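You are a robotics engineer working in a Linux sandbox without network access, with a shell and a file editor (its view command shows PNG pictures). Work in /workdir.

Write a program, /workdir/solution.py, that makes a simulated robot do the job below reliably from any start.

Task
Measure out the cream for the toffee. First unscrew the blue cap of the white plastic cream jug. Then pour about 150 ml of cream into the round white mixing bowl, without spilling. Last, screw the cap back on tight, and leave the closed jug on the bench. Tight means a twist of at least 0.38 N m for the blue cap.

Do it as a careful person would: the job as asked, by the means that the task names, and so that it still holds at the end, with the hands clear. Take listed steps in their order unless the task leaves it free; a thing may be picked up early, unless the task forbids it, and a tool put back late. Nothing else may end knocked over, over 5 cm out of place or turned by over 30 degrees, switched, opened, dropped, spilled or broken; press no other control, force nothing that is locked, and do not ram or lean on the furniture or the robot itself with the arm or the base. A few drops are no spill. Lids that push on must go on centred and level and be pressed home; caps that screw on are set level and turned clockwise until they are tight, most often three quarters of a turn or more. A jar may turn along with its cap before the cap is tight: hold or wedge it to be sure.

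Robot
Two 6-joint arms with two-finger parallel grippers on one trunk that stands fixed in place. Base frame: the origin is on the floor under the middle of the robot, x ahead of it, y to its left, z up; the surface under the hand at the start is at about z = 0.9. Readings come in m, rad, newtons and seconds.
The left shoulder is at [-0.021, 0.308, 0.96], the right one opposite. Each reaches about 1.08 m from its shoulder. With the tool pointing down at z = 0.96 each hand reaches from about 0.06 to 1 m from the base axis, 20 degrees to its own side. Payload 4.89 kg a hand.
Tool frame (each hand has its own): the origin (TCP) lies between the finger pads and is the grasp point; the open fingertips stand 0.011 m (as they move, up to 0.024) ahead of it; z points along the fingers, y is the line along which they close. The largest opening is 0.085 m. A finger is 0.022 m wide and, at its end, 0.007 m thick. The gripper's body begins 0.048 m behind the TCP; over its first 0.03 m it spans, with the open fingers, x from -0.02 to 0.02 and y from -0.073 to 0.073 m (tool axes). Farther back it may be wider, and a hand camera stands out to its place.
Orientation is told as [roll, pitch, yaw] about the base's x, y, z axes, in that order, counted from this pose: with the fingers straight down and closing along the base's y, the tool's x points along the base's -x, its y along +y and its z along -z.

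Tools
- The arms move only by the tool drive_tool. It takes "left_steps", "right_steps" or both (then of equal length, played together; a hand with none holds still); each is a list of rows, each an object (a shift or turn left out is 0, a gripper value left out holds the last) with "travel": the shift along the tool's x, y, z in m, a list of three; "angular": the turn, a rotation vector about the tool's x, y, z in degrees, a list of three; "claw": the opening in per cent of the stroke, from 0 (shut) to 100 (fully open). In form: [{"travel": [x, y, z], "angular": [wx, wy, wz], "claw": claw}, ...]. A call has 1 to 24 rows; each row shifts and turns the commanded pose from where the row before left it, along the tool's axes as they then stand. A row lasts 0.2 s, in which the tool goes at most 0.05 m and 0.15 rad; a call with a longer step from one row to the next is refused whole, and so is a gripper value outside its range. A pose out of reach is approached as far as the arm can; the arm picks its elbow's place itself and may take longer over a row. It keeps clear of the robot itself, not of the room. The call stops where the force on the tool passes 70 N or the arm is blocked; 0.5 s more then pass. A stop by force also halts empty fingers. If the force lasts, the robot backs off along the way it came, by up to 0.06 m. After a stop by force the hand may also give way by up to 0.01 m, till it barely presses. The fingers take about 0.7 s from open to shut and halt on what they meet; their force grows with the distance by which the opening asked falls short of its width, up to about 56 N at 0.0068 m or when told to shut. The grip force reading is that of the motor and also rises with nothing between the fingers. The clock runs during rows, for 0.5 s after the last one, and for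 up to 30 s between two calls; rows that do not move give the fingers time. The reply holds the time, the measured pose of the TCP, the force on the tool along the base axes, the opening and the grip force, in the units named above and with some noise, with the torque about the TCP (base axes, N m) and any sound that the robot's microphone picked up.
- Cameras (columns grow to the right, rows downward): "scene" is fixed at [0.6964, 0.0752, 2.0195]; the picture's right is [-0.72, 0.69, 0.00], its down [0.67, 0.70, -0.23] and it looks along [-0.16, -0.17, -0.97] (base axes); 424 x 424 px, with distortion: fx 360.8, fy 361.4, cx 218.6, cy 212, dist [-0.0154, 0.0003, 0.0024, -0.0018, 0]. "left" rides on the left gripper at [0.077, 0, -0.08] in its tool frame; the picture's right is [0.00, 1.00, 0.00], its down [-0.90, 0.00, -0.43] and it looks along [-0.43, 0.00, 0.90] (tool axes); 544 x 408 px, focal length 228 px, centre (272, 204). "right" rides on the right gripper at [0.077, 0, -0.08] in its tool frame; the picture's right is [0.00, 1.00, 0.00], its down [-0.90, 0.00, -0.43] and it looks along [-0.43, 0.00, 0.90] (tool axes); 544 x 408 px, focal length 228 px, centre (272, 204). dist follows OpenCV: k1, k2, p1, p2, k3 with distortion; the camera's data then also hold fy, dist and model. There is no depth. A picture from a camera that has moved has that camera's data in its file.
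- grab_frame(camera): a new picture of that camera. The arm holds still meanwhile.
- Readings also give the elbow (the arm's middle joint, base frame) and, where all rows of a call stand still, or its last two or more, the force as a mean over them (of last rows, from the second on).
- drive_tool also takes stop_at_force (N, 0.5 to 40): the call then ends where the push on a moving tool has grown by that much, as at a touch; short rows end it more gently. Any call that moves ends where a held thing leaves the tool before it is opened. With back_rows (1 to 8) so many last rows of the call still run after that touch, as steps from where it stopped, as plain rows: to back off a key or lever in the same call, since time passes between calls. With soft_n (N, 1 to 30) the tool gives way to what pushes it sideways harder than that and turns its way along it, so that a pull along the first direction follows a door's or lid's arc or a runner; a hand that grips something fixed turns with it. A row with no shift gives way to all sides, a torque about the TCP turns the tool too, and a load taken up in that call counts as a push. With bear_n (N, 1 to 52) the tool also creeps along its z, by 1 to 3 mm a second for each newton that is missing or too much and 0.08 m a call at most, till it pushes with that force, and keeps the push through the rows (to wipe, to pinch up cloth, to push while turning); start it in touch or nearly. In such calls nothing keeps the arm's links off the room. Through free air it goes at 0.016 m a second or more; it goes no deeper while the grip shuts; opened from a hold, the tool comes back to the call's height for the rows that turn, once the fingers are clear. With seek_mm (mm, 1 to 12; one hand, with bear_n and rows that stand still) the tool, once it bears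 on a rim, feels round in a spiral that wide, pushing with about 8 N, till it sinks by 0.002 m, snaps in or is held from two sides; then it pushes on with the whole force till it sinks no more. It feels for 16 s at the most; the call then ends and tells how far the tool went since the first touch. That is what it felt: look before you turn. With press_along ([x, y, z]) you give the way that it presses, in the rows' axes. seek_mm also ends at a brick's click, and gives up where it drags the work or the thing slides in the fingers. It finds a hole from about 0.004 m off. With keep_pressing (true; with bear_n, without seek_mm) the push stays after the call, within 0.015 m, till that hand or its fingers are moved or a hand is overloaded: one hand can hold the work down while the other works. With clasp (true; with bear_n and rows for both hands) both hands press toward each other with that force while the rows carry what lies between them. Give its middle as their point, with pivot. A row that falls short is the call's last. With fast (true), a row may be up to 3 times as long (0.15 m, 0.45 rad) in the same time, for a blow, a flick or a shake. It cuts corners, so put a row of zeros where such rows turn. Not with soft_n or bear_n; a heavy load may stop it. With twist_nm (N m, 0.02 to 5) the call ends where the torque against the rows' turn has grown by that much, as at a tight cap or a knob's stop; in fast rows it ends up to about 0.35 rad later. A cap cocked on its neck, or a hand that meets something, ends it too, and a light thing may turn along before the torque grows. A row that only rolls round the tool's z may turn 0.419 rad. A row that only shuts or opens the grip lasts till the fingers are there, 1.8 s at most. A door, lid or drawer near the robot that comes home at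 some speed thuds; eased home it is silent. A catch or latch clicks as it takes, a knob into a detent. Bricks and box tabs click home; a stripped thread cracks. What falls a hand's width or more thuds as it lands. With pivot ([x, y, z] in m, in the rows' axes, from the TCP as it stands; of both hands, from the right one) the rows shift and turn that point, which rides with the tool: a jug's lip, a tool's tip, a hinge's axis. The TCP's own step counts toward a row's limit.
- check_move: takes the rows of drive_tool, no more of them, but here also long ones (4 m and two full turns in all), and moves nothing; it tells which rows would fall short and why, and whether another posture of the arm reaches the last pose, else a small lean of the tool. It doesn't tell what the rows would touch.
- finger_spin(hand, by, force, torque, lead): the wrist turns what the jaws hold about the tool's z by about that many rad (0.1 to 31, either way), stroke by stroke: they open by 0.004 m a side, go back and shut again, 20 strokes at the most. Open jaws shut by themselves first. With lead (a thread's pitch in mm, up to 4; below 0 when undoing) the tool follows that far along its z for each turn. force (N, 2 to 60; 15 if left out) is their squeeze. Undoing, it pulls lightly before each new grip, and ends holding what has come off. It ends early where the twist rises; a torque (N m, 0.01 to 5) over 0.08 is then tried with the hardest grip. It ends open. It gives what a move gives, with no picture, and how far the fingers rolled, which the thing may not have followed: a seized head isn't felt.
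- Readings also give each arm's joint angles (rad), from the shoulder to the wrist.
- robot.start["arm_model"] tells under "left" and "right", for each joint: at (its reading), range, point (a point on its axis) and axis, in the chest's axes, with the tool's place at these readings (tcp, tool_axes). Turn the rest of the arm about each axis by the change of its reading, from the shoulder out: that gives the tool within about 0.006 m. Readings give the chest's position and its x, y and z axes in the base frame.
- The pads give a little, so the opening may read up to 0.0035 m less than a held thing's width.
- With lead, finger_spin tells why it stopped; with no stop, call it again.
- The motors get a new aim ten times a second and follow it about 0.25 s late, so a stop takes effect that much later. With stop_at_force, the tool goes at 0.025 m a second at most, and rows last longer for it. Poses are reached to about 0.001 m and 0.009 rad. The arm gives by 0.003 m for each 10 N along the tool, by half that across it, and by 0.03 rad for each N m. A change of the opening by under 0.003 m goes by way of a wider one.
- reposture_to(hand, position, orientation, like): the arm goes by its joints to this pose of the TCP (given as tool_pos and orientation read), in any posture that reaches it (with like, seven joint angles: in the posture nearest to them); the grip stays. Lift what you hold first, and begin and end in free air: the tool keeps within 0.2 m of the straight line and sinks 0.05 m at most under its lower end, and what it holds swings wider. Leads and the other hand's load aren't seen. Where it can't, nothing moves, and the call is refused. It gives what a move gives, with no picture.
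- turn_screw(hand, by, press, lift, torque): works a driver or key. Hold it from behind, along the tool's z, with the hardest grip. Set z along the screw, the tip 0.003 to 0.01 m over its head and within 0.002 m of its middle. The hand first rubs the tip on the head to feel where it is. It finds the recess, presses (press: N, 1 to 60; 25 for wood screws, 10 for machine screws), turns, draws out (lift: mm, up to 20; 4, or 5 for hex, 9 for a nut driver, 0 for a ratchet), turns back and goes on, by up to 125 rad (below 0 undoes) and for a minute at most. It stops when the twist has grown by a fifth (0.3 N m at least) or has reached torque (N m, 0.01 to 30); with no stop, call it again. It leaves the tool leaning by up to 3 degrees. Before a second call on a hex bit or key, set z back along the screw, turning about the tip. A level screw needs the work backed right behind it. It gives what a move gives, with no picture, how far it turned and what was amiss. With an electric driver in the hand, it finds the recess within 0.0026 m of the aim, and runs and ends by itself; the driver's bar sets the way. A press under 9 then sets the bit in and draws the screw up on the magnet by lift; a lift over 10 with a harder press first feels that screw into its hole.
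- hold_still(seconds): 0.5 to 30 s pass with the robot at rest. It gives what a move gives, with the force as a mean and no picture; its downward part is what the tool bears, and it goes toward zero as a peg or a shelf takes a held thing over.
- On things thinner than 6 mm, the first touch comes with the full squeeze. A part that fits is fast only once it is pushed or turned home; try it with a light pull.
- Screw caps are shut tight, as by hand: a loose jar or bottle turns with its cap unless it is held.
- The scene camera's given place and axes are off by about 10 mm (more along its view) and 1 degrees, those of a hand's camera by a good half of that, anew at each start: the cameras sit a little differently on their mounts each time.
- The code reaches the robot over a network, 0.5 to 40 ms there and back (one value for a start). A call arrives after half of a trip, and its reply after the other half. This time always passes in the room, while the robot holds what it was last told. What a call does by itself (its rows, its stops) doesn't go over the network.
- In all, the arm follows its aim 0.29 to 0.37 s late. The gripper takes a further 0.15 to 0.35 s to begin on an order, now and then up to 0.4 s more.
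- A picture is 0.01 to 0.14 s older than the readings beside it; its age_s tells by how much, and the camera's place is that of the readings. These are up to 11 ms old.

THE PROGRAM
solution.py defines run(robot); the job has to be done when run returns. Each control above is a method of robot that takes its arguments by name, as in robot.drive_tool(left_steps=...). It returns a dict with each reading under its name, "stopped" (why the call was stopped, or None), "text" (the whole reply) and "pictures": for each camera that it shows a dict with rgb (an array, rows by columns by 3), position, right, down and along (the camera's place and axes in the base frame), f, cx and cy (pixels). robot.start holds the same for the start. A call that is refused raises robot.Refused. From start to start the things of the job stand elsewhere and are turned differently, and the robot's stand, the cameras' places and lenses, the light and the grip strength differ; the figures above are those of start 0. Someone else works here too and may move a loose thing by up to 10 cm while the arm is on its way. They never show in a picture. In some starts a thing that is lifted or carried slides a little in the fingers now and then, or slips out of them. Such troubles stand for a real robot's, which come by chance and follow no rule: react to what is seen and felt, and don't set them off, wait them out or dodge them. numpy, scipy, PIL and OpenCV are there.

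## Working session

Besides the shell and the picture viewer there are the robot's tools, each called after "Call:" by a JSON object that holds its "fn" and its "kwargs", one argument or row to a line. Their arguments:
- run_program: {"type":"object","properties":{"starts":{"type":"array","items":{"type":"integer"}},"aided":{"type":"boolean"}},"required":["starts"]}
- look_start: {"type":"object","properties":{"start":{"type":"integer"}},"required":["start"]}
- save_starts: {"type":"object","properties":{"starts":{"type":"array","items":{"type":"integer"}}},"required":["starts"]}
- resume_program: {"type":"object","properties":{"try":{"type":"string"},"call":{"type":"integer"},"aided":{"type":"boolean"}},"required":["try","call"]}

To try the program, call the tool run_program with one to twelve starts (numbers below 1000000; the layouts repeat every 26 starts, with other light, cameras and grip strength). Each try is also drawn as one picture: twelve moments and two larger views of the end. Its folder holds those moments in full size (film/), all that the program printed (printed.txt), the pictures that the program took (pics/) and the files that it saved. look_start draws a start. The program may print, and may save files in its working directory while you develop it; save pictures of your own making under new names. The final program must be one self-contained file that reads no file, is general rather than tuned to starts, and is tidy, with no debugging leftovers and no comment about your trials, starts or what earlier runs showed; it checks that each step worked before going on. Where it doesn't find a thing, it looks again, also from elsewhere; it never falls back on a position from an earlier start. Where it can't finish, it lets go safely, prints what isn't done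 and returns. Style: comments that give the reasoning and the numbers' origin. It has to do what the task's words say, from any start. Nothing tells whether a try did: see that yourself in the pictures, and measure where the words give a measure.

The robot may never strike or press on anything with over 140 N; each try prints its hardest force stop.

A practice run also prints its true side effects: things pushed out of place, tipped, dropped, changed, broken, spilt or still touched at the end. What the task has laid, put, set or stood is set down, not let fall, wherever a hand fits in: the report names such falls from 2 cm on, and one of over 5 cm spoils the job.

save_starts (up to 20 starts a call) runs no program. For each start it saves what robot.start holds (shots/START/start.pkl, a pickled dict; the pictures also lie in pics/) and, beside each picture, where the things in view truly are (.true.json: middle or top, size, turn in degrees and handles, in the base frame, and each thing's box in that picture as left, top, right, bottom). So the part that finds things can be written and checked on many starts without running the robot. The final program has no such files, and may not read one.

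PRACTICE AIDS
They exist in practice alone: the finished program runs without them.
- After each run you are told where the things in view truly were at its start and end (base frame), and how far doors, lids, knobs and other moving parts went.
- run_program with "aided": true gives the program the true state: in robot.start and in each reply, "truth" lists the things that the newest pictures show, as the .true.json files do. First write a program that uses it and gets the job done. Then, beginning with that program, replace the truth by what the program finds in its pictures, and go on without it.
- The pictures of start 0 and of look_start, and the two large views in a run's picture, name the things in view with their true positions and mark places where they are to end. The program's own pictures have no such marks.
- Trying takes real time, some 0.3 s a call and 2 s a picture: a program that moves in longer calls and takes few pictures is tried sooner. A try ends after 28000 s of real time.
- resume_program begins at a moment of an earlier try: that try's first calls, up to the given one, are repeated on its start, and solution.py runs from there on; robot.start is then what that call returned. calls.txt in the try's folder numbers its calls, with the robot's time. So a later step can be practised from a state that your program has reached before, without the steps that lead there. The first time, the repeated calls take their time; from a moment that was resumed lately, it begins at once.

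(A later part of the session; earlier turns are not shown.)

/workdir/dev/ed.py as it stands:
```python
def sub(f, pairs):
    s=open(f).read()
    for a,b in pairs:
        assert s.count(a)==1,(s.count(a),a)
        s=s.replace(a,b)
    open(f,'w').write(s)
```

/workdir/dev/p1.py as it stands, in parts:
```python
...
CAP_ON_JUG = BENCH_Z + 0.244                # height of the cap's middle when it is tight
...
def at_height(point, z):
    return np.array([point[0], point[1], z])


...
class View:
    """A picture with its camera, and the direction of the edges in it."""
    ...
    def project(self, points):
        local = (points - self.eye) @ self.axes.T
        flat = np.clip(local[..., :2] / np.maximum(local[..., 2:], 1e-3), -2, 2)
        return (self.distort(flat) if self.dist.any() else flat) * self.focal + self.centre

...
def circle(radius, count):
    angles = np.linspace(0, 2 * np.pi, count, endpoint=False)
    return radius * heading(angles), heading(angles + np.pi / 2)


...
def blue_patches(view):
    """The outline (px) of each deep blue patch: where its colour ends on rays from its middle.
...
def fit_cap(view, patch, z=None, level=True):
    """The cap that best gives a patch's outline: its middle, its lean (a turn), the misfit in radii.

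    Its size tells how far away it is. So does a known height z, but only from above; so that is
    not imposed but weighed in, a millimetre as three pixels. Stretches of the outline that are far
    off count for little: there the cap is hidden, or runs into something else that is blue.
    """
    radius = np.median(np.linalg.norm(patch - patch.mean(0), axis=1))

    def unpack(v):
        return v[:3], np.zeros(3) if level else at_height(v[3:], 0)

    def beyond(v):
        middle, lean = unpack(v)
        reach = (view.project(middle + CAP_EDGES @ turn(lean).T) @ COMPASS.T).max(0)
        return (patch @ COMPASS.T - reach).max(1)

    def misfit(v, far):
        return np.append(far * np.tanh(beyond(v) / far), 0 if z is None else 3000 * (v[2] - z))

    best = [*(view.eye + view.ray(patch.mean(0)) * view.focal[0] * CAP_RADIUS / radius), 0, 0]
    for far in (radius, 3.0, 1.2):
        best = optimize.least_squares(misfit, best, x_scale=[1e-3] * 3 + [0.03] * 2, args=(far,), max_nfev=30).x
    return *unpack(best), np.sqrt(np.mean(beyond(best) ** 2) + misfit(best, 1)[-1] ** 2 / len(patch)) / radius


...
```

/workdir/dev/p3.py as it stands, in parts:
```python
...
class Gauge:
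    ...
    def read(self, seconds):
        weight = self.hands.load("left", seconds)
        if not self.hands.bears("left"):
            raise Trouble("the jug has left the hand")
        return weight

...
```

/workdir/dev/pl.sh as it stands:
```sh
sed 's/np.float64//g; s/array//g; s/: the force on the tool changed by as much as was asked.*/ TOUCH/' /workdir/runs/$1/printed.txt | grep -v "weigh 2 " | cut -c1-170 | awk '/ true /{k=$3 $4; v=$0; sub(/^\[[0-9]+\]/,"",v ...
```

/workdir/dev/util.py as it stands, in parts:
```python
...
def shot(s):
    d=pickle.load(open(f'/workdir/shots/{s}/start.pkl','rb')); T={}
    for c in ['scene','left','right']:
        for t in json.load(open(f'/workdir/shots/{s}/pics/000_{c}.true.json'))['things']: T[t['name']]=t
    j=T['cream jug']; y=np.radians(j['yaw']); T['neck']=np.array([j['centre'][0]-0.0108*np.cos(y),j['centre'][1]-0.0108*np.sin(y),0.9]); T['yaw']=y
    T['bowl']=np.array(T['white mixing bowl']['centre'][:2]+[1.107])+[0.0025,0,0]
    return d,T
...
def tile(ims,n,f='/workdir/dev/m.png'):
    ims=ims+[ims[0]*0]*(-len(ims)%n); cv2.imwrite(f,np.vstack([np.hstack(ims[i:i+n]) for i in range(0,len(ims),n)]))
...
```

```bash
cd /workdir; ls runs; ls runs/021*; sh dev/pl.sh 021_start23 | head -40; cut -c1-520 runs/021*/trace.txt | sed "s/('l', [^)]*)//" | head -30
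```

```text
002_start1
004_start23
005_start23
006_start23
007_start23
008_start23
009_start23
010_start7
011_start7
012_start7
013_start7
014_start0
014_start7
015_start23
018_start1014
019_start1025
020_start23
021_start23
calls.txt
film
film.png
pics
printed.txt
solution.py
trace.txt
[0]     true cream jug [0.525, -0.129, 1.024] -23.000 0
[0]     true blue cap [0.515, -0.124, 1.147] 167.000 0
[0] === loose cap
[216]   STOP drive_tool stopped in row 2 (right hand) TOUCH
unscrew: the cap still hangs on its thread
[229]     true cream jug [0.525, -0.129, 1.024] -22.000 0
[229]     true blue cap [0.515, -0.125, 1.147] 167.000 0
[229] spot_cap [(([ 0.5056, -0.1134,  1.144 ]), (0.01))]
[229] spot_jug [ 0.5001 -0.1134  0.9   ] -0.349 0.691 [0.6909]
[233] spot_cap [(([ 0.5142, -0.1244,  1.1442]), (0.015))]
[233] check_jug [ 0.5142 -0.1244  1.1442] [ 0.5132 -0.1259  0.9   ] -21.000 0.754 was [ 0.5001 -0.1134  0.9   ] -20.000
[238] spot_cap [(([ 0.5144, -0.1242,  1.1442]), (0.016))]
[238] check_jug [ 0.5144 -0.1242  1.1442] [ 0.5139 -0.1252  0.9   ] -21.000 0.750 was [ 0.5142 -0.1244  0.9   ] -21.000
[245]     true cream jug [0.525, -0.128, 1.024] -22.000 0
[245]     true blue cap [0.515, -0.124, 1.147] 167.000 0
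[245] spot_cap [(([ 0.515 , -0.1232,  1.1442]), (0.025))]
[245] check_jug [ 0.515  -0.1232  1.1442] [ 0.514  -0.1257  0.9   ] -20.000 0.628 was [ 0.5144 -0.1242  0.9   ] -21.000
[264]   STOP finger_spin the twist at the wrist rose to the torque asked for -0.192
[267]   STOP drive_tool stopped in row 2 (right hand) TOUCH
unscrew: the cap still hangs on its thread
[267] END real 67.134 cpu 4.010
210.0 drive_tool {'right_steps': 4}  ('r', [0.5138, -0.125, 1.1757], [0.002, 0.002, 1.133], [-0.2, 0.5, 0.6], [-0.01, -0.02, 0.01], 0.0853)  []
211.5 drive_tool {'right_steps': 3, 'stop_at_force': 3}  ('r', [0.5163, -0.1235, 1.1514], [0.002, 0.002, 1.133], [-0.2, 1.0, -0.6], [0.01, 0.0, -0.01], 0.0853)  []
212.6 drive_tool {'right_steps': 2}  ('r', [0.5149, -0.1242, 1.1506], [-0.009, 0.002, 1.141], [0.3, -0.2, 0.0], [-0.04, 0.01, 0.02], 0.0853)  []
214.7 drive_tool {'right_steps': 1}  ('r', [0.5153, -0.1244, 1.1509], [-0.005, 0.002, 1.141], [0.82, -0.26, 0.02], [-0.06, -0.11, 0.0], 0.0425)  []
215.8 drive_tool {'right_steps': 3, 'stop_at_force': 8}  ('r', [0.5149, -0.1242, 1.1509], [-0.005, 0.0, 1.14], [1.3, 0.7, -0.1], [-0.02, -0.05, -0.04], 0.0425) stopped in row 2 (right hand): the force on the tool changed by as much as was asked; the commanded pose now lies on the row's line, as far along as the tool got []
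217.2 drive_tool {'right_steps': 1}  ('r', [0.5144, -0.1238, 1.1508], [-0.007, 0.002, 1.14], [0.23, -0.28, -0.36], [0.03, 0.0, 0.02], 0.085)  []
218.6 drive_tool {'left_steps': 1}  ('r', [0.5144, -0.1238, 1.1508], [-0.007, 0.002, 1.14], [0.11, -0.11, -0.15], [-0.01, -0.01, 0.01], 0.085)  []
220.0 drive_tool {'right_steps': 4}  ('r', [0.5139, -0.1224, 1.2033], [-0.007, 0.002, 1.14], [0.2, -0.5, 0.0], [0.01, 0.06, -0.01], 0.085)  []
223.3 drive_tool {'right_steps': 11}  ('r', [0.3047, -0.2231, 1.3189], [0.005, -0.299, 0.0], [1.4, 0.0, -0.9], [0.01, 0.02, -0.01], 0.085)  []
226.1 drive_tool {'left_steps': 11}  ('r', [0.3046, -0.2231, 1.3189], [0.003, -0.296, 0.002], [-0.2, -0.4, 0.5], [-0.03, 0.0, 0.0], 0.085)  []
229.4 drive_tool {'left_steps': 13}  ('r', [0.3046, -0.2231, 1.3189], [0.003, -0.296, 0.002], [-0.3, -0.5, 0.3], [0.01, -0.01, 0.0], 0.085)  []
232.7 drive_tool {'right_steps': 11}  ('r', [0.5013, -0.1144, 1.232], [0.0, -0.003, 1.131], [0.1, 0.2, -0.5], [0.0, 0.0, 0.01], 0.085)  []
238.1 drive_tool {'left_steps': 17}  ('r', [0.5012, -0.1147, 1.2319], [-0.002, -0.005, 1.129], [0.6, -0.9, 0.1], [-0.02, -0.02, -0.02], 0.085)  []
239.8 drive_tool {'left_steps': 4}  ('r', [0.5012, -0.1147, 1.232], [-0.002, -0.005, 1.129], [0.1, 0.6, 0.4], [0.01, -0.01, -0.05], 0.085)  []
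243.0 drive_tool {'left_steps': 5, 'stop_at_force': 3}  ('r', [0.5012, -0.1147, 1.2319], [-0.002, -0.005, 1.129], [-0.3, 0.5, 0.4], [0.01, -0.03, 0.0], 0.085)  []
244.9 drive_tool {'left_steps': 1}  ('r', [0.5011, -0.1147, 1.232], [-0.002, -0.005, 1.129], [0.08, -0.15, 0.06], [0.03, -0.03, -0.03], 0.085)  []
246.6 drive_tool {'right_steps': 4}  ('r', [0.5137, -0.1224, 1.1753], [0.0, 0.004, 1.136], [-1.2, -0.5, -0.3], [0.01, 0.04, 0.04], 0.085)  []
248.1 drive_tool {'right_steps': 3, 'stop_at_force': 3}  ('r', [0.5145, -0.123, 1.1499], [0.0, 0.004, 1.138], [-0.3, -0.3, -0.7], [-0.01, -0.03, 0.04], 0.085)  []
249.1 drive_tool {'right_steps': 2}  ('r', [0.516, -0.1236, 1.15], [-0.002, -0.007, 1.138], [-1.0, -0.1, -0.1], [0.0, 0.0, -0.01], 0.085)  []
250.1 drive_tool {'right_steps': 2}  ('r', [0.5151, -0.1233, 1.1512], [-0.002, 0.004, 1.129], [0.3, -0.2, 0.6], [0.04, -0.03, -0.02], 0.085)  []
264.5 finger_spin {'hand': 'right', 'by': -12, 'force': 50, 'torque': 1.5, 'lead': -3}  ('r', [0.5145, -0.1225, 1.152], [0.004, 0.005, 1.382], [-0.39, -0.23, 0.02], [-0.02, 0.0, 0.01], 0.0624) the twist at the wrist rose to the torque asked for ['fingers rolled: -0.192', 'strokes: 2']
266.4 drive_tool {'right_steps': 1}  ('r', [0.5146, -0.1225, 1.1523], [0.009, 0.003, 1.381], [-1.8, 0.38, 0.13], [-0.04, 0.02, -0.02], 0.0431)  []
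267.4 drive_tool {'right_steps': 3, 'stop_at_force': 8}  ('r', [0.5143, -0.1226, 1.1523], [0.009, 0.007, 1.382], [-0.5, 0.2, -0.8], [0.02, 0.01, 0.0], 0.0431) stopped in row 2 (right hand): the force on the tool changed by as much as was asked; the commanded pose now lies on the row's line, as far along as the tool got []
```

```bash
cd /workdir; cat dev/t3.py; cat dev/util.py; grep -E "^(1000|1035) " /tmp/t3.txt; head -5 /tmp/t3.txt
```

```text
import sys; sys.path.insert(0,'/workdir/dev')
from util import *
exec(open('dev/p1.py').read()+open('dev/p2.py').read()+open('dev/p3.py').read())
L=[]
def log(*a): L.append(a)
class Rb:
    class Refused(Exception): pass
for s in list(range(26))+list(range(1000,1040)):
    d,T=shot(s); r=Rb(); r.start=dict(d); J=Job(r); H=J.hands; H.picture=lambda c:d['pictures'][c]
    ahead = np.array([0.6, 0.05, 1.107])
    rough,sc=fit_bowl(H.view('scene'),ahead,0.35)
    out=f"{s} bowl {sc:.2f} {(1000*(rough-T['bowl'])[:2]).round()} |"
    J.room=H.room=Room(T['bowl'])
    if sc>0.5: H.camera_error['scene']=H.view('scene').axes@(T['bowl']-rough)
    for c in ('scene','left','right'):
        v=H.view(c); P=blue_patches(v); F=[fit_cap(v,p,CAP_ON_JUG) for p in P]
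        out+=f" {c[0]}:"+" ".join(f"({1000*np.linalg.norm((f[0]-T['neck'])[:2]):.0f},{f[2]:.2f})" for f in F if f[2]<0.35)
        L.clear(); f=J.spot_jug(v)
        if f is not None: out+=f" JUG {L[-1][3]:.2f} {np.degrees(wrap(f[1]-T['yaw'])):.0f}"
        elif L[-1][3]>0: out+=f" low {L[-1][3]:.2f}"
    print(out,flush=True)
import json,pickle,glob,sys,time
import numpy as np, cv2
np.set_printoptions(precision=4,suppress=True,linewidth=200)
def loadpic(f):
    c=json.load(open(f.replace('.png','.json'))); c['rgb']=cv2.imread(f)[:,:,::-1].copy(); return c
def shot(s):
    d=pickle.load(open(f'/workdir/shots/{s}/start.pkl','rb')); T={}
    for c in ['scene','left','right']:
        for t in json.load(open(f'/workdir/shots/{s}/pics/000_{c}.true.json'))['things']: T[t['name']]=t
    j=T['cream jug']; y=np.radians(j['yaw']); T['neck']=np.array([j['centre'][0]-0.0108*np.cos(y),j['centre'][1]-0.0108*np.sin(y),0.9]); T['yaw']=y
    T['bowl']=np.array(T['white mixing bowl']['centre'][:2]+[1.107])+[0.0025,0,0]
    return d,T
def overlay(v,pts,k=3,box=None,size=None,txt=''):
    im=cv2.resize(v.rgb.astype(np.uint8)[:,:,::-1],None,fx=k,fy=k,interpolation=cv2.INTER_CUBIC)
    q=(v.project(pts)+0.5)*k
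    for x,y in q: cv2.circle(im,(int(x),int(y)),1,(0,0,255),-1)
    if size:
        c=(q.min(0)+q.max(0))/2; r=int((q.max(0)-q.min(0)).max()*1.4); im=cv2.resize(cv2.getRectSubPix(im,(r,r),tuple(map(float,c))),(size,size),interpolation=cv2.INTER_AREA)
    elif box: im=im[box[1]*k:box[3]*k,box[0]*k:box[2]*k].copy()
    cv2.putText(im,txt,(2,12),0,0.42,(0,255,0),1)
    return im
def tile(ims,n,f='/workdir/dev/m.png'):
    ims=ims+[ims[0]*0]*(-len(ims)%n); cv2.imwrite(f,np.vstack([np.hstack(ims[i:i+n]) for i in range(0,len(ims),n)]))
def calib(G,run,hand):
    import ast
    f=sorted(glob.glob(f'/workdir/runs/{run}/pics/000_{hand}.png'))[0]
    s=int(run.split('start')[1]); d=pickle.load(open(f'/workdir/shots/{s}/start.pkl','rb'))
    R=G['Rotation'].from_euler('xyz',d[hand+'_orientation']).as_matrix()@G['TOOL_DOWN']
    return G['mount_error'](G['View'](loadpic(f)),np.array(d[hand+'_tool_pos']),R)[0]
def rview(G,run,name,err=None):
    v=G['View'](loadpic(f'/workdir/runs/{run}/pics/{name}.png'))
    if err is not None: v.eye+=err@v.axes
    return v
1000 bowl 0.91 [26.  0.] | s: l:(15,0.04) JUG 0.82 0 r:(5,0.05) JUG 0.72 -7
1035 bowl 0.89 [ 7. -8.] | s: l:(16,0.02) JUG 0.85 -2 r:(10,0.02) JUG 0.77 -1
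0 bowl 0.77 [-3. -3.] | s:(8,0.02) JUG 0.73 1 l: r:(19,0.04) JUG 0.73 -171
1 bowl 0.82 [-6.  5.] | s:(8,0.03) JUG 0.56 -1 l:(9,0.03) JUG 0.82 -2 r:(4,0.03) JUG 0.84 179
2 bowl 0.87 [-8. -7.] | s:(9,0.02) JUG 0.76 -3 l: r:(4,0.02) JUG 0.75 176
3 bowl 0.75 [ 3. 33.] | s:(9,0.02) JUG 0.67 2 l: r:(10,0.02) JUG 0.77 176
4 bowl 0.89 [  3. -10.] | s:(5,0.02) JUG 0.72 3 l:(8,0.12) JUG 0.88 6 r:(10,0.03) JUG 0.82 1
```

```bash
cd /workdir; sh dev/pl.sh 020_start23 | head -60; cut -c1-620 runs/020*/trace.txt | sed "s/('l', [^)]*)//" | grep -n -B2 -A8 finger_spin | cut -c1-260 | head -70
```

```text
[0]     true cream jug [0.566, -0.24, 1.024] 163.000 0
[0]     true blue cap [0.576, -0.243, 1.144] 163.000 0
[0] mount left [-0.0009 -0.0102  0.0108] 0.521
[0] mount right [-0.0051  0.0021 -0.0021] 0.582
[6] bowl [0.635 0.178 1.107] [0.635 0.178 1.107] 0.945
[6] spot_cap [(([ 0.566 , -0.2306,  1.144 ]), (0.012))]
[6] spot_jug [ 0.5635 -0.2321  0.9   ] 2.810 0.577 [0.577]
[6] plan right 0.287 0.039 [ 75.  20. 174.]
[6] plan left 1.635 0.081 [150.  20.  87.]
[13] spot_cap [(([ 0.5758, -0.2412,  1.1435]), (0.019))]
[13] check_jug [ 0.5758 -0.2412  1.1435] [ 0.5763 -0.2417  0.9   ] 166.000 0.689 was [ 0.5635 -0.2321  0.9   ] 161.000
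[36] set_down 10.340 [0.4329 0.1443 0.    ]
[39]   STOP drive_tool stopped in row 10 (right hand) TOUCH
[44]     true cream jug [0.525, -0.128, 1.024] -23.000 0
[44]     true blue cap [0.515, -0.124, 1.144] -23.000 0
[44] spot_cap [(([ 0.5147, -0.1237,  1.1434]), (0.025))]
[44] check_jug [ 0.5147 -0.1237  1.1434] [ 0.5147 -0.1242  0.9   ] -22.000 0.727 was [ 0.5158 -0.1229  0.9   ] -20.268
[50] spot_cap [(([ 0.5149, -0.1235,  1.1433]), (0.027))]
[50] check_jug [ 0.5149 -0.1235  1.1433] [ 0.5149 -0.1235  0.9   ] -22.000 0.732 was [ 0.5147 -0.1237  0.9   ] -22.000
[59]     true blue cap [0.516, -0.124, 1.144] -23.000 0
[59] spot_cap [(([ 0.5151, -0.1234,  1.1436]), (0.024))]
[59] check_jug [ 0.5151 -0.1234  1.1436] [ 0.5151 -0.1234  0.9   ] -22.000 0.606 was [ 0.5149 -0.1235  0.9   ] -22.000
[59] measure_cap [ 0.5154 -0.1227  1.1418] [0. 0. 0.] 0.020
[84]   STOP finger_spin it has come off its thread and is still held -4.887
[87] === loose cap
[87]     true cream jug [0.526, -0.128, 1.024] -22.000 0
[87]     true blue cap [0.516, -0.124, 1.221] -103.000 0
[87] measure_cap [ 0.5215 -0.1243  1.2292] [ 0.1525 -0.2076  0.    ] 0.050
[91]   STOP drive_tool stopped in row 4 (right hand) TOUCH
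[91] touch [-0.0002  0.0004  0.0194]
[108] seek [-0.0022  0.0005  0.0189]
[125] seek [-0.003   0.      0.0183]
[135]   STOP drive_tool stopped in row 3 (right hand): it sank and bears again, or is held from two sides; the commanded pose is now t 
[135] seek [-0.0064 -0.004   0.0195]
loose: the cap did not find the neck
[150]     true cream jug [0.525, -0.128, 1.024] -22.000 0
[150]     true blue cap [0.305, -0.222, 1.314] 104.000 16
[150] spot_jug [ 0.5015 -0.1135  0.9   ] -0.332 0.643 [0.3766 0.3892 0.4111 0.4364 0.6427]
[183]     true blue cap [0.503, -0.112, 1.226] 167.000 0
[183] check_jug [ 0.5015 -0.1135  0.9   ] [ 0.5145 -0.125   0.9   ] -20.000 0.689 was [ 0.5015 -0.1135  0.9   ] -19.000
[190]     true blue cap [0.502, -0.112, 1.226] 167.000 0
[190] check_jug [ 0.5145 -0.125   0.9   ] [ 0.5145 -0.125   0.9   ] -22.000 0.699 was [ 0.5145 -0.125   0.9   ] -20.000
[199]     true cream jug [0.526, -0.129, 1.024] -23.000 0
[199] check_jug [ 0.5145 -0.125   0.9   ] [ 0.516  -0.1245  0.9   ] -23.000 0.637 was [ 0.5145 -0.125   0.9   ] -22.000
[199] measure_cap [ 0.5022 -0.1122  1.2236] [ 0.0366 -0.0161  0.    ] 0.030
[205]   STOP drive_tool stopped in row 17 (right hand) TOUCH
[205] touch [-0.0008  0.0002 -0.0028]
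[208]     true cream jug [0.525, -0.129, 1.024] -23.000 0
[208]     true blue cap [0.515, -0.124, 1.147] 167.000 0
[208] spot_cap [(([ 0.5149, -0.1235,  1.1443]), (0.021))]
[208] check_jug [ 0.5149 -0.1235  1.1443] [ 0.5149 -0.1245  0.9   ] -22.000 0.604 was [ 0.516  -0.1245  0.9   ] -23.000
[227]   STOP finger_spin the twist at the wrist rose to the torque asked for -0.209
unscrew: the cap did not come off: the twist at the wrist rose to the torque asked for
[241]     true cream jug [0.524, -0.126, 1.024] -19.000 0
[241]     true blue cap [0.514, -0.123, 1.147] 171.000 0
[241] spot_cap [(([ 0.5055, -0.1118,  1.144 ]), (0.008))]
[241] spot_jug [ 0.5    -0.1108  0.9   ] -0.314 0.703 [0.7031]
[244] spot_cap [(([ 0.5144, -0.122 ,  1.1442]), (0.015))]
[244] check_jug [ 0.5144 -0.122   1.1442] [ 0.5129 -0.1235  0.9   ] -19.000 0.755 was [ 0.5    -0.1108  0.9   ] -18.000
[251] spot_cap [(([ 0.5145, -0.1217,  1.144 ]), (0.016))]
25-60.7 drive_tool {'right_steps': 4}  ('r', [0.515, -0.1253, 1.1753], [0.0, 0.0, 1.138], [0.0, -0.3, -0.1], [0.01, -0.04, -0.01], 0.0848)  []
26-62.3 drive_tool {'right_steps': 3, 'stop_at_force': 3}  ('r', [0.515, -0.1226, 1.1507], [0.0, 0.0, 1.138], [1.0, -0.2, 0.3], [0.01, -0.03, 0.03], 0.0848)  []
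27:84.1 finger_spin {'hand': 'right', 'by': -12, 'force': 50, 'torque': 1.5, 'lead': -3}  ('r', [0.516, -0.1234, 1.1599], [-0.005, -0.002, 2.889], [-0.7, 0.5, 0.1], [0.0, -0.01, 0.01], 0.0432) it has come off its thread and is still held ['fingers rolled: -4.8
28-85.5 drive_tool {'right_steps': 3, 'stop_at_force': 8}  ('r', [0.5159, -0.1234, 1.1799], [-0.005, -0.002, 2.889], [0.6, -0.5, -1.0], [0.0, -0.02, -0.03], 0.0432)  []
29-86.9 drive_tool {'right_steps': 4}  ('r', [0.516, -0.1245, 1.2294], [-0.005, -0.003, 2.889], [-0.7, -0.4, 0.2], [0.0, -0.02, 0.02], 0.0432)  []
30-88.7 drive_tool {'right_steps': 6}  ('r', [0.5103, -0.1236, 1.1695], [0.199, -0.161, 2.871], [-0.1, -0.9, 0.5], [-0.02, -0.02, -0.01], 0.0432)  []
31-89.7 drive_tool {'right_steps': 2}  ('r', [0.5091, -0.123, 1.168], [0.195, -0.171, 2.871], [0.4, 0.2, 0.4], [-0.03, -0.02, 0.02], 0.0432)  []
32-91.0 drive_tool {'right_steps': 19, 'stop_at_force': 4}  ('r', [0.5095, -0.1231, 1.1678], [0.196, -0.17, 2.871], [0.3, 0.0, 1.5], [0.03, -0.03, 0.03], 0.0432) stopped in row 4 (right hand): the force on the tool changed by as much as was asked; the commande
33-108.2 drive_tool {'right_steps': 3, 'bear_n': 8, 'seek_mm': 6}  ('r', [0.5075, -0.123, 1.1673], [0.195, -0.142, 2.801], [0.34, 1.36, 7.89], [0.08, -0.12, -0.05], 0.0432)  ['the right tool went since the first touch: [-0.0018, 0.0003, -0.0001]']
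34-125.0 drive_tool {'right_steps': 3, 'bear_n': 8, 'seek_mm': 6}  ('r', [0.5067, -0.1235, 1.1667], [0.173, -0.164, 2.872], [0.08, 1.37, 7.82], [0.12, -0.13, 0.01], 0.0432)  ['the right tool went since the first touch: [-0.0006, -0.0006, -0.0005]']
35-134.6 drive_tool {'right_steps': 3, 'bear_n': 8, 'seek_mm': 6}  ('r', [0.5033, -0.1275, 1.1679], [0.157, -0.166, 2.887], [-0.46, 1.02, 8.18], [0.05, -0.03, 0.03], 0.0432) stopped in row 3 (right hand): it sank and bears again, or is held from two sides; the
--
55-211.6 drive_tool {'right_steps': 3, 'stop_at_force': 3}  ('r', [0.516, -0.1241, 1.1511], [0.002, 0.002, 1.133], [-0.3, 1.0, 0.2], [-0.01, -0.01, 0.03], 0.0853)  []
56-212.6 drive_tool {'right_steps': 2}  ('r', [0.5149, -0.1237, 1.1512], [-0.009, 0.002, 1.141], [-0.3, 0.2, 0.4], [-0.02, 0.01, 0.01], 0.0853)  []
57:227.3 finger_spin {'hand': 'right', 'by': -12, 'force': 50, 'torque': 1.5, 'lead': -3}  ('r', [0.5144, -0.124, 1.1524], [0.002, 0.0, 1.417], [-0.39, -0.69, 0.01], [0.01, 0.01, 0.0], 0.0629) the twist at the wrist rose to the torque asked for ['fingers rolle
58-228.5 drive_tool {'right_steps': 1}  ('r', [0.5144, -0.1239, 1.1524], [0.002, 0.0, 1.417], [-0.28, -0.09, -0.17], [-0.01, -0.03, -0.02], 0.0851)  []
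59-230.3 drive_tool {'left_steps': 1}  ('r', [0.5144, -0.124, 1.1524], [0.002, 0.0, 1.417], [-0.03, 0.18, -0.03], [-0.02, -0.03, -0.06], 0.0851)  []
60-231.7 drive_tool {'right_steps': 4}  ('r', [0.5138, -0.1228, 1.2022], [0.0, 0.0, 1.417], [0.3, -1.4, 0.6], [0.0, -0.04, 0.04], 0.0851)  []
61-235.2 drive_tool {'right_steps': 14}  ('r', [0.3077, -0.2253, 1.3195], [0.003, -0.304, 0.004], [0.0, -0.7, -0.2], [-0.02, 0.03, 0.02], 0.0851)  []
62-238.0 drive_tool {'left_steps': 11}  ('r', [0.3075, -0.2249, 1.3198], [0.002, -0.302, 0.005], [1.4, 1.1, -1.1], [0.02, 0.0, -0.01], 0.0851)  []
63-241.3 drive_tool {'left_steps': 13}  ('r', [0.3077, -0.2251, 1.3197], [0.002, -0.302, 0.005], [0.7, 0.0, 0.6], [0.0, -0.01, 0.03], 0.0851)  []
64-244.5 drive_tool {'right_steps': 11}  ('r', [0.4979, -0.1098, 1.2298], [0.004, 0.002, 1.132], [-0.3, 0.8, 0.1], [0.01, -0.05, 0.01], 0.0851)  []
65-251.1 drive_tool {'left_steps': 23}  ('r', [0.4981, -0.1102, 1.2298], [0.004, 0.004, 1.132], [0.1, 0.1, 0.2], [-0.01, 0.0, -0.01], 0.0851)  []
--
71-262.0 drive_tool {'right_steps': 2}  ('r', [0.5156, -0.1225, 1.1506], [0.0, 0.005, 1.142], [-0.5, 0.2, -0.6], [0.0, -0.01, 0.01], 0.0851)  []
72-263.0 drive_tool {'right_steps': 2}  ('r', [0.515, -0.1232, 1.1507], [0.0, 0.005, 1.133], [0.4, -0.1, -0.7], [-0.01, 0.0, -0.02], 0.0851)  []
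73:277.7 finger_spin {'hand': 'right', 'by': -12, 'force': 50, 'torque': 1.5, 'lead': -3}  ('r', [0.514, -0.1226, 1.1523], [0.005, 0.003, 1.411], [-0.18, -0.02, -0.11], [-0.04, 0.01, 0.0], 0.0625) the twist at the wrist rose to the torque asked for ['fingers r
74-279.1 drive_tool {'right_steps': 1}  ('r', [0.5139, -0.1226, 1.1523], [0.005, 0.003, 1.411], [0.04, -0.04, -0.03], [-0.02, 0.01, 0.04], 0.0852)  []
75-280.5 drive_tool {'left_steps': 1}  ('r', [0.514, -0.1226, 1.1523], [0.005, 0.003, 1.411], [0.01, 0.14, -0.06], [-0.02, 0.0, 0.0], 0.0852)  []
76-281.9 drive_tool {'right_steps': 4}  ('r', [0.5155, -0.1233, 1.2018], [0.005, 0.003, 1.411], [-0.1, 0.0, 0.2], [-0.04, -0.03, 0.03], 0.0852)  []
77-285.3 drive_tool {'right_steps': 14}  ('r', [0.3041, -0.2217, 1.32], [0.005, -0.3, 0.003], [0.0, 1.0, -0.1], [0.0, 0.01, -0.01], 0.0852)  []
78-288.1 drive_tool {'left_steps': 11}  ('r', [0.3041, -0.2216, 1.32], [0.003, -0.298, 0.005], [0.0, -0.1, 0.1], [-0.03, 0.03, -0.01], 0.0852)  []
79-291.4 drive_tool {'left_steps': 13}  ('r', [0.3041, -0.2215, 1.32], [0.005, -0.298, 0.005], [-0.1, 0.0, -0.1], [0.0, -0.02, 0.0], 0.0852)  []
80-294.8 drive_tool {'right_steps': 8}  ('r', [0.5009, -0.1116, 1.2286], [-0.002, -0.004, 0.536], [-0.7, -0.7, 0.1], [0.02, -0.04, -0.01], 0.0852)  []
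81-296.2 drive_tool {'right_steps': 3}  ('r', [0.5132, -0.1241, 1.195], [0.0, 0.0, 0.543], [0.5, -0.1, 0.8], [0.0, -0.03, -0.01], 0.0852)  []
```

```bash
cd /workdir; cat > dev/t8.py <<'E'
import sys; sys.path.insert(0,'/workdir/dev')
from util import *
exec(open('dev/p1.py').read())
ims=[]
for s in (1000,1035,7):
    d,T=shot(s); v=View(d['pictures']['scene']); c=v.project(at_height(T['neck'],CAP_ON_JUG))
    P=blue_patches(v)
    print(s,c,[(p.mean(0),np.median(np.linalg.norm(p-p.mean(0),axis=1)),fit_cap(v,p,CAP_ON_JUG)[2]) for p in P])
    k=8; x0,y0=(c-30).astype(int)
    im=cv2.resize(v.rgb.astype(np.uint8)[y0:y0+60,x0:x0+60,::-1],None,fx=k,fy=k,interpolation=cv2.INTER_NEAREST)
    for p in P:
        for q in p: cv2.circle(im,tuple(((q-[x0,y0]+0.5)*k).astype(int)),2,(0,0,255),-1)
    ims.append(im); print(v.rgb[int(c[1]),int(c[0])-8:int(c[0])+9:2])
tile(ims,3)
E
python3 dev/t8.py
```

```text
1000 [146.8173 294.1223] [(array([150.8543, 303.0557]), np.float64(10.349143738561137), np.float64(59.365252287542944))]
[[167. 167. 158.]
 [170. 169. 156.]
 [176. 174. 158.]
 [172. 176. 179.]
 [139. 159. 197.]
 [124. 155. 214.]
 [124. 159. 226.]
 [128. 163. 228.]
 [128. 162. 220.]]
1035 [103.8333 175.9914] [(array([ 98.5438, 177.7515]), np.float64(9.480018620643387), np.float64(69.82419210588442))]
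[[ 71. 131. 227.]
 [ 71. 130. 225.]
 [ 73. 132. 227.]
 [ 72. 131. 227.]
 [ 73. 133. 229.]
 [ 75. 132. 224.]
 [102. 138. 199.]
 [185. 194. 197.]
 [191. 194. 179.]]
7 [181.8076 306.8767] [(array([178.9759, 301.1751]), np.float64(10.89683421341204), np.float64(0.008624062545892354))]
[[ 93. 136. 221.]
 [ 94. 137. 221.]
 [ 94. 137. 222.]
 [ 94. 137. 223.]
 [ 91. 136. 221.]
 [ 93. 139. 223.]
 [ 95. 140. 225.]
 [ 96. 135. 208.]
 [165. 176. 196.]]
```

View /workdir/dev/m.png

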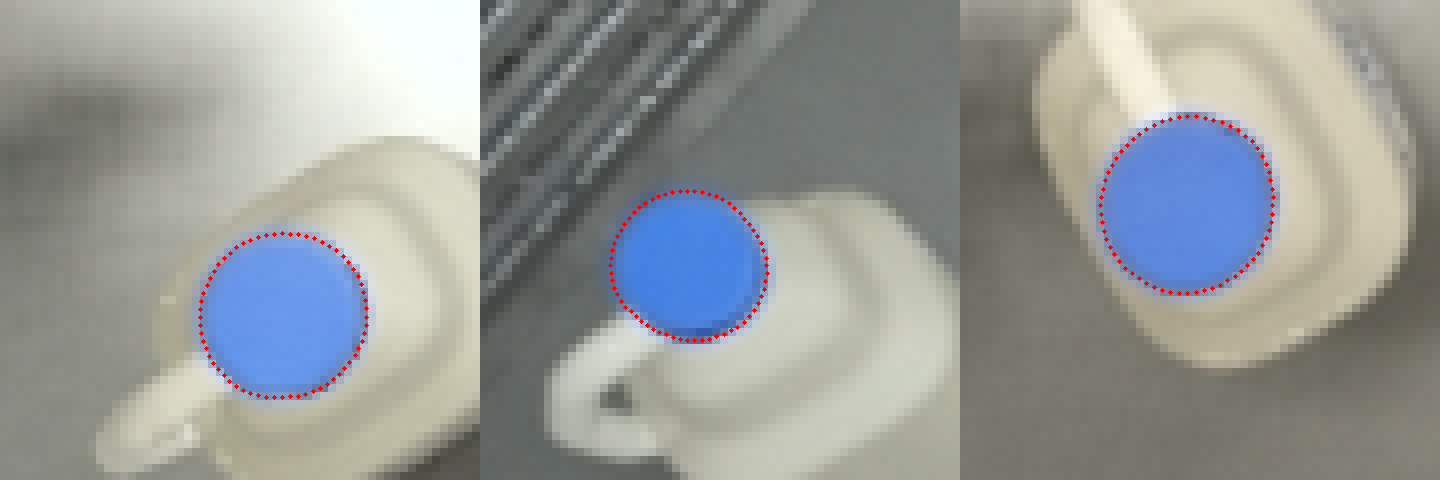

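```bash
cd /workdir; python3 - <<'E'
import sys; sys.path.insert(0,'dev')
from ed import sub
sub('dev/p1.py',[("    for far in (radius, 3.0, 1.2):\n","    for far in (1000.0, radius, 3.0, 1.2):      # px; what counts as far off shrinks as the fit closes in\n")])
E
python3 dev/t8.py | grep -E "^(1000|1035|7) "; cp /tmp/t3.txt /tmp/t3_old.txt; time python3 dev/t3.py > /tmp/t3.txt; cat /tmp/t3.txt | cut -c1-150
```

```text
1000 [146.8173 294.1223] [(array([150.8543, 303.0557]), np.float64(10.349143738561137), np.float64(0.006394196670876791))]
1035 [103.8333 175.9914] [(array([ 98.5438, 177.7515]), np.float64(9.480018620643387), np.float64(0.021104119751354473))]
7 [181.8076 306.8767] [(array([178.9759, 301.1751]), np.float64(10.89683421341204), np.float64(0.008624062423437398))]
0 bowl 0.77 [-3. -3.] | s:(8,0.02) JUG 0.73 1 l: r:(19,0.04) JUG 0.73 -171
1 bowl 0.82 [-6.  5.] | s:(8,0.03) JUG 0.56 -1 l:(9,0.03) JUG 0.82 -2 r:(4,0.03) JUG 0.84 179
2 bowl 0.87 [-8. -7.] | s:(9,0.02) JUG 0.76 -3 l: r:(4,0.02) JUG 0.75 176
3 bowl 0.75 [ 3. 33.] | s:(9,0.02) JUG 0.67 2 l: r:(10,0.02) JUG 0.77 176
4 bowl 0.89 [  3. -10.] | s:(5,0.02) JUG 0.72 3 l:(8,0.12) JUG 0.88 6 r:(10,0.03) JUG 0.82 1
5 bowl 0.90 [6. 0.] | s:(7,0.03) JUG 0.56 0 l:(5,0.02) JUG 0.81 -171 r:(9,0.03) JUG 0.84 1
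6 bowl 0.84 [ 11. -16.] | s:(3,0.03) JUG 0.84 -0 l: r:(13,0.05) JUG 0.73 -176
7 bowl 0.85 [-5.  6.] | s:(6,0.01) JUG 0.61 -6 l:(8,0.05) JUG 0.82 173 r:(8,0.04) JUG 0.78 -2
8 bowl 0.89 [4. 2.] | s:(2,0.01) JUG 0.68 0 l:(14,0.02) JUG 0.93 0 r:(8,0.03) JUG 0.89 3
9 bowl 0.72 [-10.  -3.] | s:(12,0.03) JUG 0.86 -3 l:(12,0.06) JUG 0.81 -2 r:(6,0.02) JUG 0.78 1
10 bowl 0.87 [-5.  2.] | s:(0,0.01) JUG 0.74 -1 l: r:(2,0.03) JUG 0.74 -3
11 bowl 0.92 [-19.  -4.] | s:(9,0.03) JUG 0.71 0 l:(8,0.03) JUG 0.81 1 r:(11,0.03) JUG 0.73 -1
12 bowl 0.87 [ 6. 13.] | s:(10,0.01) JUG 0.68 -2 l:(18,0.02) JUG 0.83 3 r:(5,0.02) JUG 0.77 0
13 bowl 0.89 [-17.   5.] | s:(11,0.02) JUG 0.87 4 l: r:(7,0.02) JUG 0.81 -2
14 bowl 0.88 [-6.  7.] | s:(4,0.02) JUG 0.68 4 l: r:(1,0.05) JUG 0.71 1
15 bowl 0.85 [12.  0.] | s:(6,0.02) JUG 0.76 -3 l: r:(16,0.05) JUG 0.81 4
16 bowl 0.89 [ 6. 11.] | s:(7,0.02) JUG 0.63 2 l:(9,0.02) JUG 0.82 3 r:(7,0.02) JUG 0.84 -2
17 bowl 0.90 [18. -8.] | s:(7,0.02) JUG 0.72 2 l:(2,0.04) JUG 0.86 -4 r:(4,0.01) JUG 0.69 -1
18 bowl 0.88 [-34.   9.] | s:(6,0.02) JUG 0.65 -1 l:(13,0.02) JUG 0.85 -1 r:
19 bowl 0.77 [ -7. -24.] | s:(9,0.02) JUG 0.85 2 l:(8,0.26) r:(10,0.03) JUG 0.83 -2
20 bowl 0.89 [-2. 15.] | s:(5,0.01) JUG 0.78 0 l: r:(1,0.04) JUG 0.74 8
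21 bowl 0.84 [3. 0.] | s:(5,0.03) JUG 0.72 2 l:(15,0.28) r:(9,0.05) JUG 0.83 -3
22 bowl 0.85 [-3.  4.] | s:(15,0.03) JUG 0.73 -1 l:(11,0.02) JUG 0.83 -1 r:(6,0.03) JUG 0.80 3
23 bowl 0.94 [-10.   6.] | s:(7,0.01) JUG 0.57 -2 l:(17,0.08) JUG 0.86 2 r:(13,0.02) JUG 0.84 178
24 bowl 0.91 [-10.  14.] | s:(13,0.03) JUG 0.64 -0 l: r:(9,0.02) JUG 0.77 6
25 bowl 0.69 [-4. 16.] | s:(14,0.03) JUG 0.75 -3 l:(3,0.05) JUG 0.84 -2 r:(6,0.02) JUG 0.70 174
1000 bowl 0.91 [26.  0.] | s:(5,0.01) JUG 0.60 -4 l:(15,0.04) JUG 0.82 0 r:(5,0.05) JUG 0.72 -7
1001 bowl 0.92 [-3. 21.] | s:(11,0.03) JUG 0.71 3 l: r:(6,0.02) JUG 0.77 -3
1002 bowl 0.85 [ -7. -17.] | s:(2,0.02) JUG 0.68 2 l:(7,0.04) JUG 0.93 5 r:(9,0.04) JUG 0.73 1
1003 bowl 0.91 [-16. -13.] | s:(2,0.02) JUG 0.87 4 l: r:(16,0.18)
1004 bowl 0.88 [18. -2.] | s:(6,0.02) JUG 0.69 3 l:(4,0.03) JUG 0.80 3 r:(7,0.02) JUG 0.83 3
1005 bowl 0.85 [-22. -11.] | s:(5,0.02) JUG 0.77 -2 l:(10,0.31) r:(2,0.01) JUG 0.77 -2
1006 bowl 0.90 [13.  3.] | s:(10,0.02) JUG 0.70 2 l:(9,0.04) JUG 0.87 -1 r:
1007 bowl 0.88 [-6. -6.] | s:(4,0.03) JUG 0.76 4 l:(6,0.24) r:(6,0.03) JUG 0.81 0
1008 bowl 0.91 [13.  4.] | s:(5,0.03) JUG 0.72 1 l: r:
1009 bowl 0.93 [3. 3.] | s:(9,0.03) JUG 0.69 1 l: r:(6,0.02) JUG 0.81 -3
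1010 bowl 0.90 [ 5. 11.] | s:(1,0.01) JUG 0.73 -1 l:(7,0.16) JUG 0.94 1 r:(5,0.03) JUG 0.78 -5
1011 bowl 0.87 [-8.  9.] | s:(6,0.01) JUG 0.58 -2 l:(20,0.11) JUG 0.84 3 r:(5,0.02) JUG 0.80 180
1012 bowl 0.90 [-30.   5.] | s:(3,0.01) JUG 0.74 -5 l: r:(9,0.04) JUG 0.80 -5
1013 bowl 0.75 [ -4. -27.] | s:(4,0.01) JUG 0.57 -18 l:(1,0.01) JUG 0.84 0 r:(4,0.04) JUG 0.67 175
1014 bowl 0.81 [ 14. -16.] | s:(1,0.04) JUG 0.80 -1 l: r:(12,0.08) JUG 0.76 1
1015 bowl 0.88 [ 14. -17.] | s:(9,0.02) JUG 0.77 -3 l:(7,0.06) JUG 0.79 2 r:(5,0.05) JUG 0.82 179
1016 bowl 0.84 [ 7. 15.] | s:(1,0.00) JUG 0.73 1 l: r:(10,0.03) JUG 0.69 178
1017 bowl 0.93 [-12.  -6.] | s:(8,0.03) JUG 0.81 -3 l: r:(15,0.04) JUG 0.73 176
1018 bowl 0.87 [-16.   8.] | s:(6,0.01) JUG 0.66 2 l:(8,0.16) r:(15,0.03) JUG 0.75 -3
1019 bowl 0.87 [-11.  11.] | s:(2,0.02) JUG 0.74 0 l:(9,0.05) JUG 0.84 -5 r:(9,0.03) JUG 0.83 -2
1020 bowl 0.80 [15.  3.] | s:(5,0.03) JUG 0.68 1 l: r:(15,0.03) JUG 0.72 -4
1021 bowl 0.85 [ 8. -1.] | s:(4,0.02) JUG 0.74 -1 l:(20,0.07) JUG 0.89 4 r:(7,0.03) JUG 0.81 1
1022 bowl 0.84 [-23.  -2.] | s:(7,0.01) JUG 0.68 -1 l: r:(4,0.05) JUG 0.85 2
1023 bowl 0.79 [12. -4.] | s:(6,0.01) JUG 0.76 1 l:(24,0.09) JUG 0.83 -7 r:(6,0.02) JUG 0.76 2
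1024 bowl 0.76 [22. 19.] | s:(11,0.02) JUG 0.71 3 l: r:
1025 bowl 0.82 [10. 32.] | s:(7,0.01) JUG 0.77 3 l:(9,0.03) JUG 0.83 1 r:(5,0.01) JUG 0.73 -5
1026 bowl 0.80 [3. 7.] | s:(3,0.02) JUG 0.75 2 l:(15,0.02) JUG 0.75 2 r:(10,0.04) JUG 0.78 -6
1027 bowl 0.92 [-14.  11.] | s:(6,0.01) JUG 0.68 4 l: r:(7,0.03) JUG 0.80 -1
1028 bowl 0.85 [ -9. -20.] | s:(4,0.02) JUG 0.63 2 l: r:(16,0.05) JUG 0.65 3
1029 bowl 0.92 [-5. 15.] | s:(4,0.01) JUG 0.89 1 l: r:(3,0.33)
1030 bowl 0.87 [ -8. -18.] | s:(1,0.01) JUG 0.85 -2 l:(5,0.02) JUG 0.78 2 r:(4,0.04) JUG 0.84 -1
1031 bowl 0.78 [19. -2.] | s:(12,0.02) JUG 0.78 2 l:(7,0.03) JUG 0.86 1 r:(5,0.11) JUG 0.81 -4
1032 bowl 0.91 [11. -1.] | s:(1,0.01) JUG 0.69 4 l:(15,0.02) JUG 0.83 -3 r:(2,0.03) JUG 0.89 -1
1033 bowl 0.84 [-0. -8.] | s:(3,0.01) JUG 0.65 1 l:(3,0.02) JUG 0.86 -1 r:(4,0.02) JUG 0.84 -2
1034 bowl 0.91 [-0. 13.] | s:(3,0.02) JUG 0.71 -1 l: r:(12,0.06) JUG 0.72 -8
1035 bowl 0.89 [ 7. -8.] | s:(5,0.02) JUG 0.71 1 l:(16,0.02) JUG 0.85 -2 r:(10,0.02) JUG 0.77 -1
1036 bowl 0.77 [-23.   8.] | s:(9,0.04) JUG 0.79 -0 l:(17,0.09) JUG 0.95 -0 r:(7,0.03) JUG 0.82 0
1037 bowl 0.81 [10.  0.] | s:(2,0.02) JUG 0.78 0 l:(5,0.03) JUG 0.82 -1 r:(10,0.01) JUG 0.79 178
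1038 bowl 0.85 [-27.  -7.] | s:(5,0.02) JUG 0.78 -5 l: r:(1,0.02) JUG 0.77 -5
1039 bowl 0.76 [20. 11.] | s:(2,0.02) JUG 0.68 -3 l:(7,0.02) JUG 0.81 0 r:(4,0.02) JUG 0.68 -3
real	3m42.633s
user	2m49.720s
sys	0m7.547s
```

```bash
cd /workdir; cut -c1-620 runs/020*/trace.txt | sed "s/('l', [^)]*)//" | sed -n 80,92p | cut -c1-260; sh dev/pl.sh 020_start23 | sed -n 60,100p; cat dev/t6.py
```

```text
294.8 drive_tool {'right_steps': 8}  ('r', [0.5009, -0.1116, 1.2286], [-0.002, -0.004, 0.536], [-0.7, -0.7, 0.1], [0.02, -0.04, -0.01], 0.0852)  []
296.2 drive_tool {'right_steps': 3}  ('r', [0.5132, -0.1241, 1.195], [0.0, 0.0, 0.543], [0.5, -0.1, 0.8], [0.0, -0.03, -0.01], 0.0852)  []
298.6 drive_tool {'right_steps': 4, 'stop_at_force': 3}  ('r', [0.5148, -0.1222, 1.1491], [0.0, 0.0, 0.543], [0.0, 0.2, 0.8], [-0.03, 0.0, 0.0], 0.0852)  []
299.6 drive_tool {'right_steps': 2}  ('r', [0.5132, -0.1214, 1.1492], [0.0, 0.0, 0.543], [0.8, 0.8, 0.7], [0.02, -0.02, 0.01], 0.0852)  []
302.0 drive_tool {'right_steps': 1}  ('r', [0.5131, -0.1219, 1.1496], [-0.002, 0.0, 0.539], [1.02, -0.98, 0.24], [0.02, -0.06, -0.01], 0.0431)  []
303.4 drive_tool {'right_steps': 4}  ('r', [0.5133, -0.1219, 1.1685], [-0.002, 0.0, 0.539], [-1.0, -0.6, 0.3], [-0.05, -0.02, -0.01], 0.0431)  []
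305.4 drive_tool {'right_steps': 1}  ('r', [0.5133, -0.1219, 1.1685], [-0.002, 0.0, 0.539], [-0.08, 0.02, 0.07], [-0.02, -0.01, 0.01], 0.0854)  ['heard: thud']
306.6 drive_tool {'right_steps': 3}  ('r', [0.5125, -0.1208, 1.2015], [-0.002, 0.0, 0.539], [0.1, 0.0, 0.1], [-0.01, -0.01, 0.03], 0.0854)  []
308.9 drive_tool {'right_steps': 8}  ('r', [0.306, -0.225, 1.3201], [0.0, -0.298, 0.0], [-0.3, 0.6, -0.5], [-0.01, 0.02, 0.02], 0.0854)  []
311.3 drive_tool {'right_steps': 7}  ('r', [0.4829, -0.1224, 1.3514], [-0.002, 0.0, 0.499], [0.4, 0.0, -0.3], [0.02, 0.0, 0.01], 0.0854)  []
316.4 drive_tool {'right_steps': 18}  ('r', [0.4053, -0.2697, 1.2507], [0.001, -0.702, 0.298], [0.6, 0.1, 0.0], [0.02, 0.0, 0.01], 0.0854)  []
318.7 drive_tool {'left_steps': 7}  ('r', [0.4053, -0.2697, 1.2503], [0.002, -0.702, 0.297], [-0.1, -0.1, 0.5], [0.01, -0.03, -0.03], 0.0854)  []
320.9 drive_tool {'left_steps': 7}  ('r', [0.4051, -0.2697, 1.2504], [0.002, -0.702, 0.297], [0.0, -0.5, -0.4], [-0.03, 0.02, -0.01], 0.0854)  []
[251] spot_cap [(([ 0.5145, -0.1217,  1.144 ]), (0.016))]
[251] check_jug [ 0.5145 -0.1217  1.144 ] [ 0.5135 -0.1232  0.9   ] -20.000 0.758 was [ 0.5144 -0.122   0.9   ] -19.000
[258]     true cream jug [0.525, -0.127, 1.024] -19.000 0
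[258] spot_cap [(([ 0.5145, -0.1226,  1.1442]), (0.018))]
[258] check_jug [ 0.5145 -0.1226  1.1442] [ 0.5135 -0.1236  0.9   ] -18.000 0.680 was [ 0.5145 -0.1217  0.9   ] -20.000
[278]   STOP finger_spin the twist at the wrist rose to the torque asked for -0.209
unscrew: the cap did not come off: the twist at the wrist rose to the torque asked for
[278] === lay down
[291] === displace
[291]     true cream jug [0.524, -0.126, 1.024] -17.000 0
[291]     true blue cap [0.514, -0.122, 1.147] 174.000 0
[291] spot_cap [(([ 0.5051, -0.1113,  1.144 ]), (0.011))]
[291] spot_jug [ 0.4996 -0.1118  0.9   ] -0.244 0.701 [0.7014]
[291] plan right 0.030 0.067 [ 45.   0. -46.]
[291] plan left 0.547 0.103 [  0.   0. -46.]
[295] spot_cap [(([ 0.5135, -0.122 ,  1.1442]), (0.013))]
[295] check_jug [ 0.5135 -0.122   1.1442] [ 0.5125 -0.123   0.9   ] -15.000 0.778 was [ 0.4996 -0.1118  0.9   ] -14.000
displace: the jug did not come up with the hand
[309]     true cream jug [0.52, -0.125, 1.024] -17.000 0
[309] spot_cap [(([ 0.7715, -0.1013,  1.1438]), (0.201))]
[309] spot_jug None None 0 []
[309] spot_cap [(([ 0.7715, -0.1012,  1.1438]), (0.202))]
[309] spot_jug None None 0 []
[309] spot_cap [(([ 0.5164, -0.1731,  1.1414]), (0.971))]
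[309] spot_jug None None 0 []
[311] spot_cap [(([ 0.7716, -0.1012,  1.1438]), (0.205))]
[311] spot_jug None None 0 []
[311] spot_cap [(([ 0.6429, -0.1371,  1.1416]), (0.735))]
[311] spot_jug None None 0 []
[316] spot_cap [(([ 0.7715, -0.1012,  1.1438]), (0.203))]
[316] spot_jug None None 0 []
[316] spot_cap [(([ 0.5021, -0.2342,  1.1311]), (1.785)), (([ 0.4017, -0.2145,  1.1071]), (4.893)), (([20256737.4215, 20017196.4575,        1.144 ]), (4.958))]
[316] spot_jug None None 0 []
[319] spot_cap [(([ 0.7715, -0.1012,  1.1438]), (0.201))]
[319] spot_jug None None 0 []
[319] spot_cap [(([0.5402, 0.0669, 1.1415]), (0.963))]
[319] spot_jug None None 0 []
[321] spot_cap [(([ 0.7715, -0.1012,  1.1438]), (0.201))]
[321] spot_jug None None 0 []
[321] spot_cap [(([7.8896, 1.572 , 1.1445]), (0.985)), (([0.5618, 0.082 , 1.1392]), (1.075))]
[321] spot_jug None None 0 []
import sys,re,os; sys.path.insert(0,'/workdir/dev')
from util import *
G={}; exec(open('dev/p1.py').read(),G); O={}; exec(open('/tmp/p1_old.py').read(),O)
for run in sys.argv[1:]:
    e=calib(G,run,'right')
    tr=np.array([eval(m) for m in re.findall(r'true blue cap (\[.*?\])',open(f'runs/{run}/printed.txt').read())])
    for f in sorted(glob.glob(f'runs/{run}/pics/*_right.png'))[2:16]:
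        v=rview(G,run,os.path.basename(f)[:-4],e)
        tcp=v.eye+np.array([0,0.0349,0.1051])@v.axes
        out=f'{run} {os.path.basename(f)[:3]}'
        for M in (O,G):
            t0=time.time(); P=M['blue_patches'](v)
            if not P: continue
            m,l,mis=min((M['fit_cap'](v,q) for q in P),key=lambda f:f[2]); held=np.linalg.norm(m-tcp)<0.03
            if held: m,l,mis=min((M['fit_cap'](v,q,level=False) for q in P),key=lambda f:f[2])
            t=tr[np.linalg.norm(tr-m,axis=1).argmin()]
            out+=f" | {'HELD' if held else '    '} {(1000*(m-t)).round(1)} {l[:2].round(2) if held else ''} {mis:.3f} {time.time()-t0:.2f}s"
        print(out)
```

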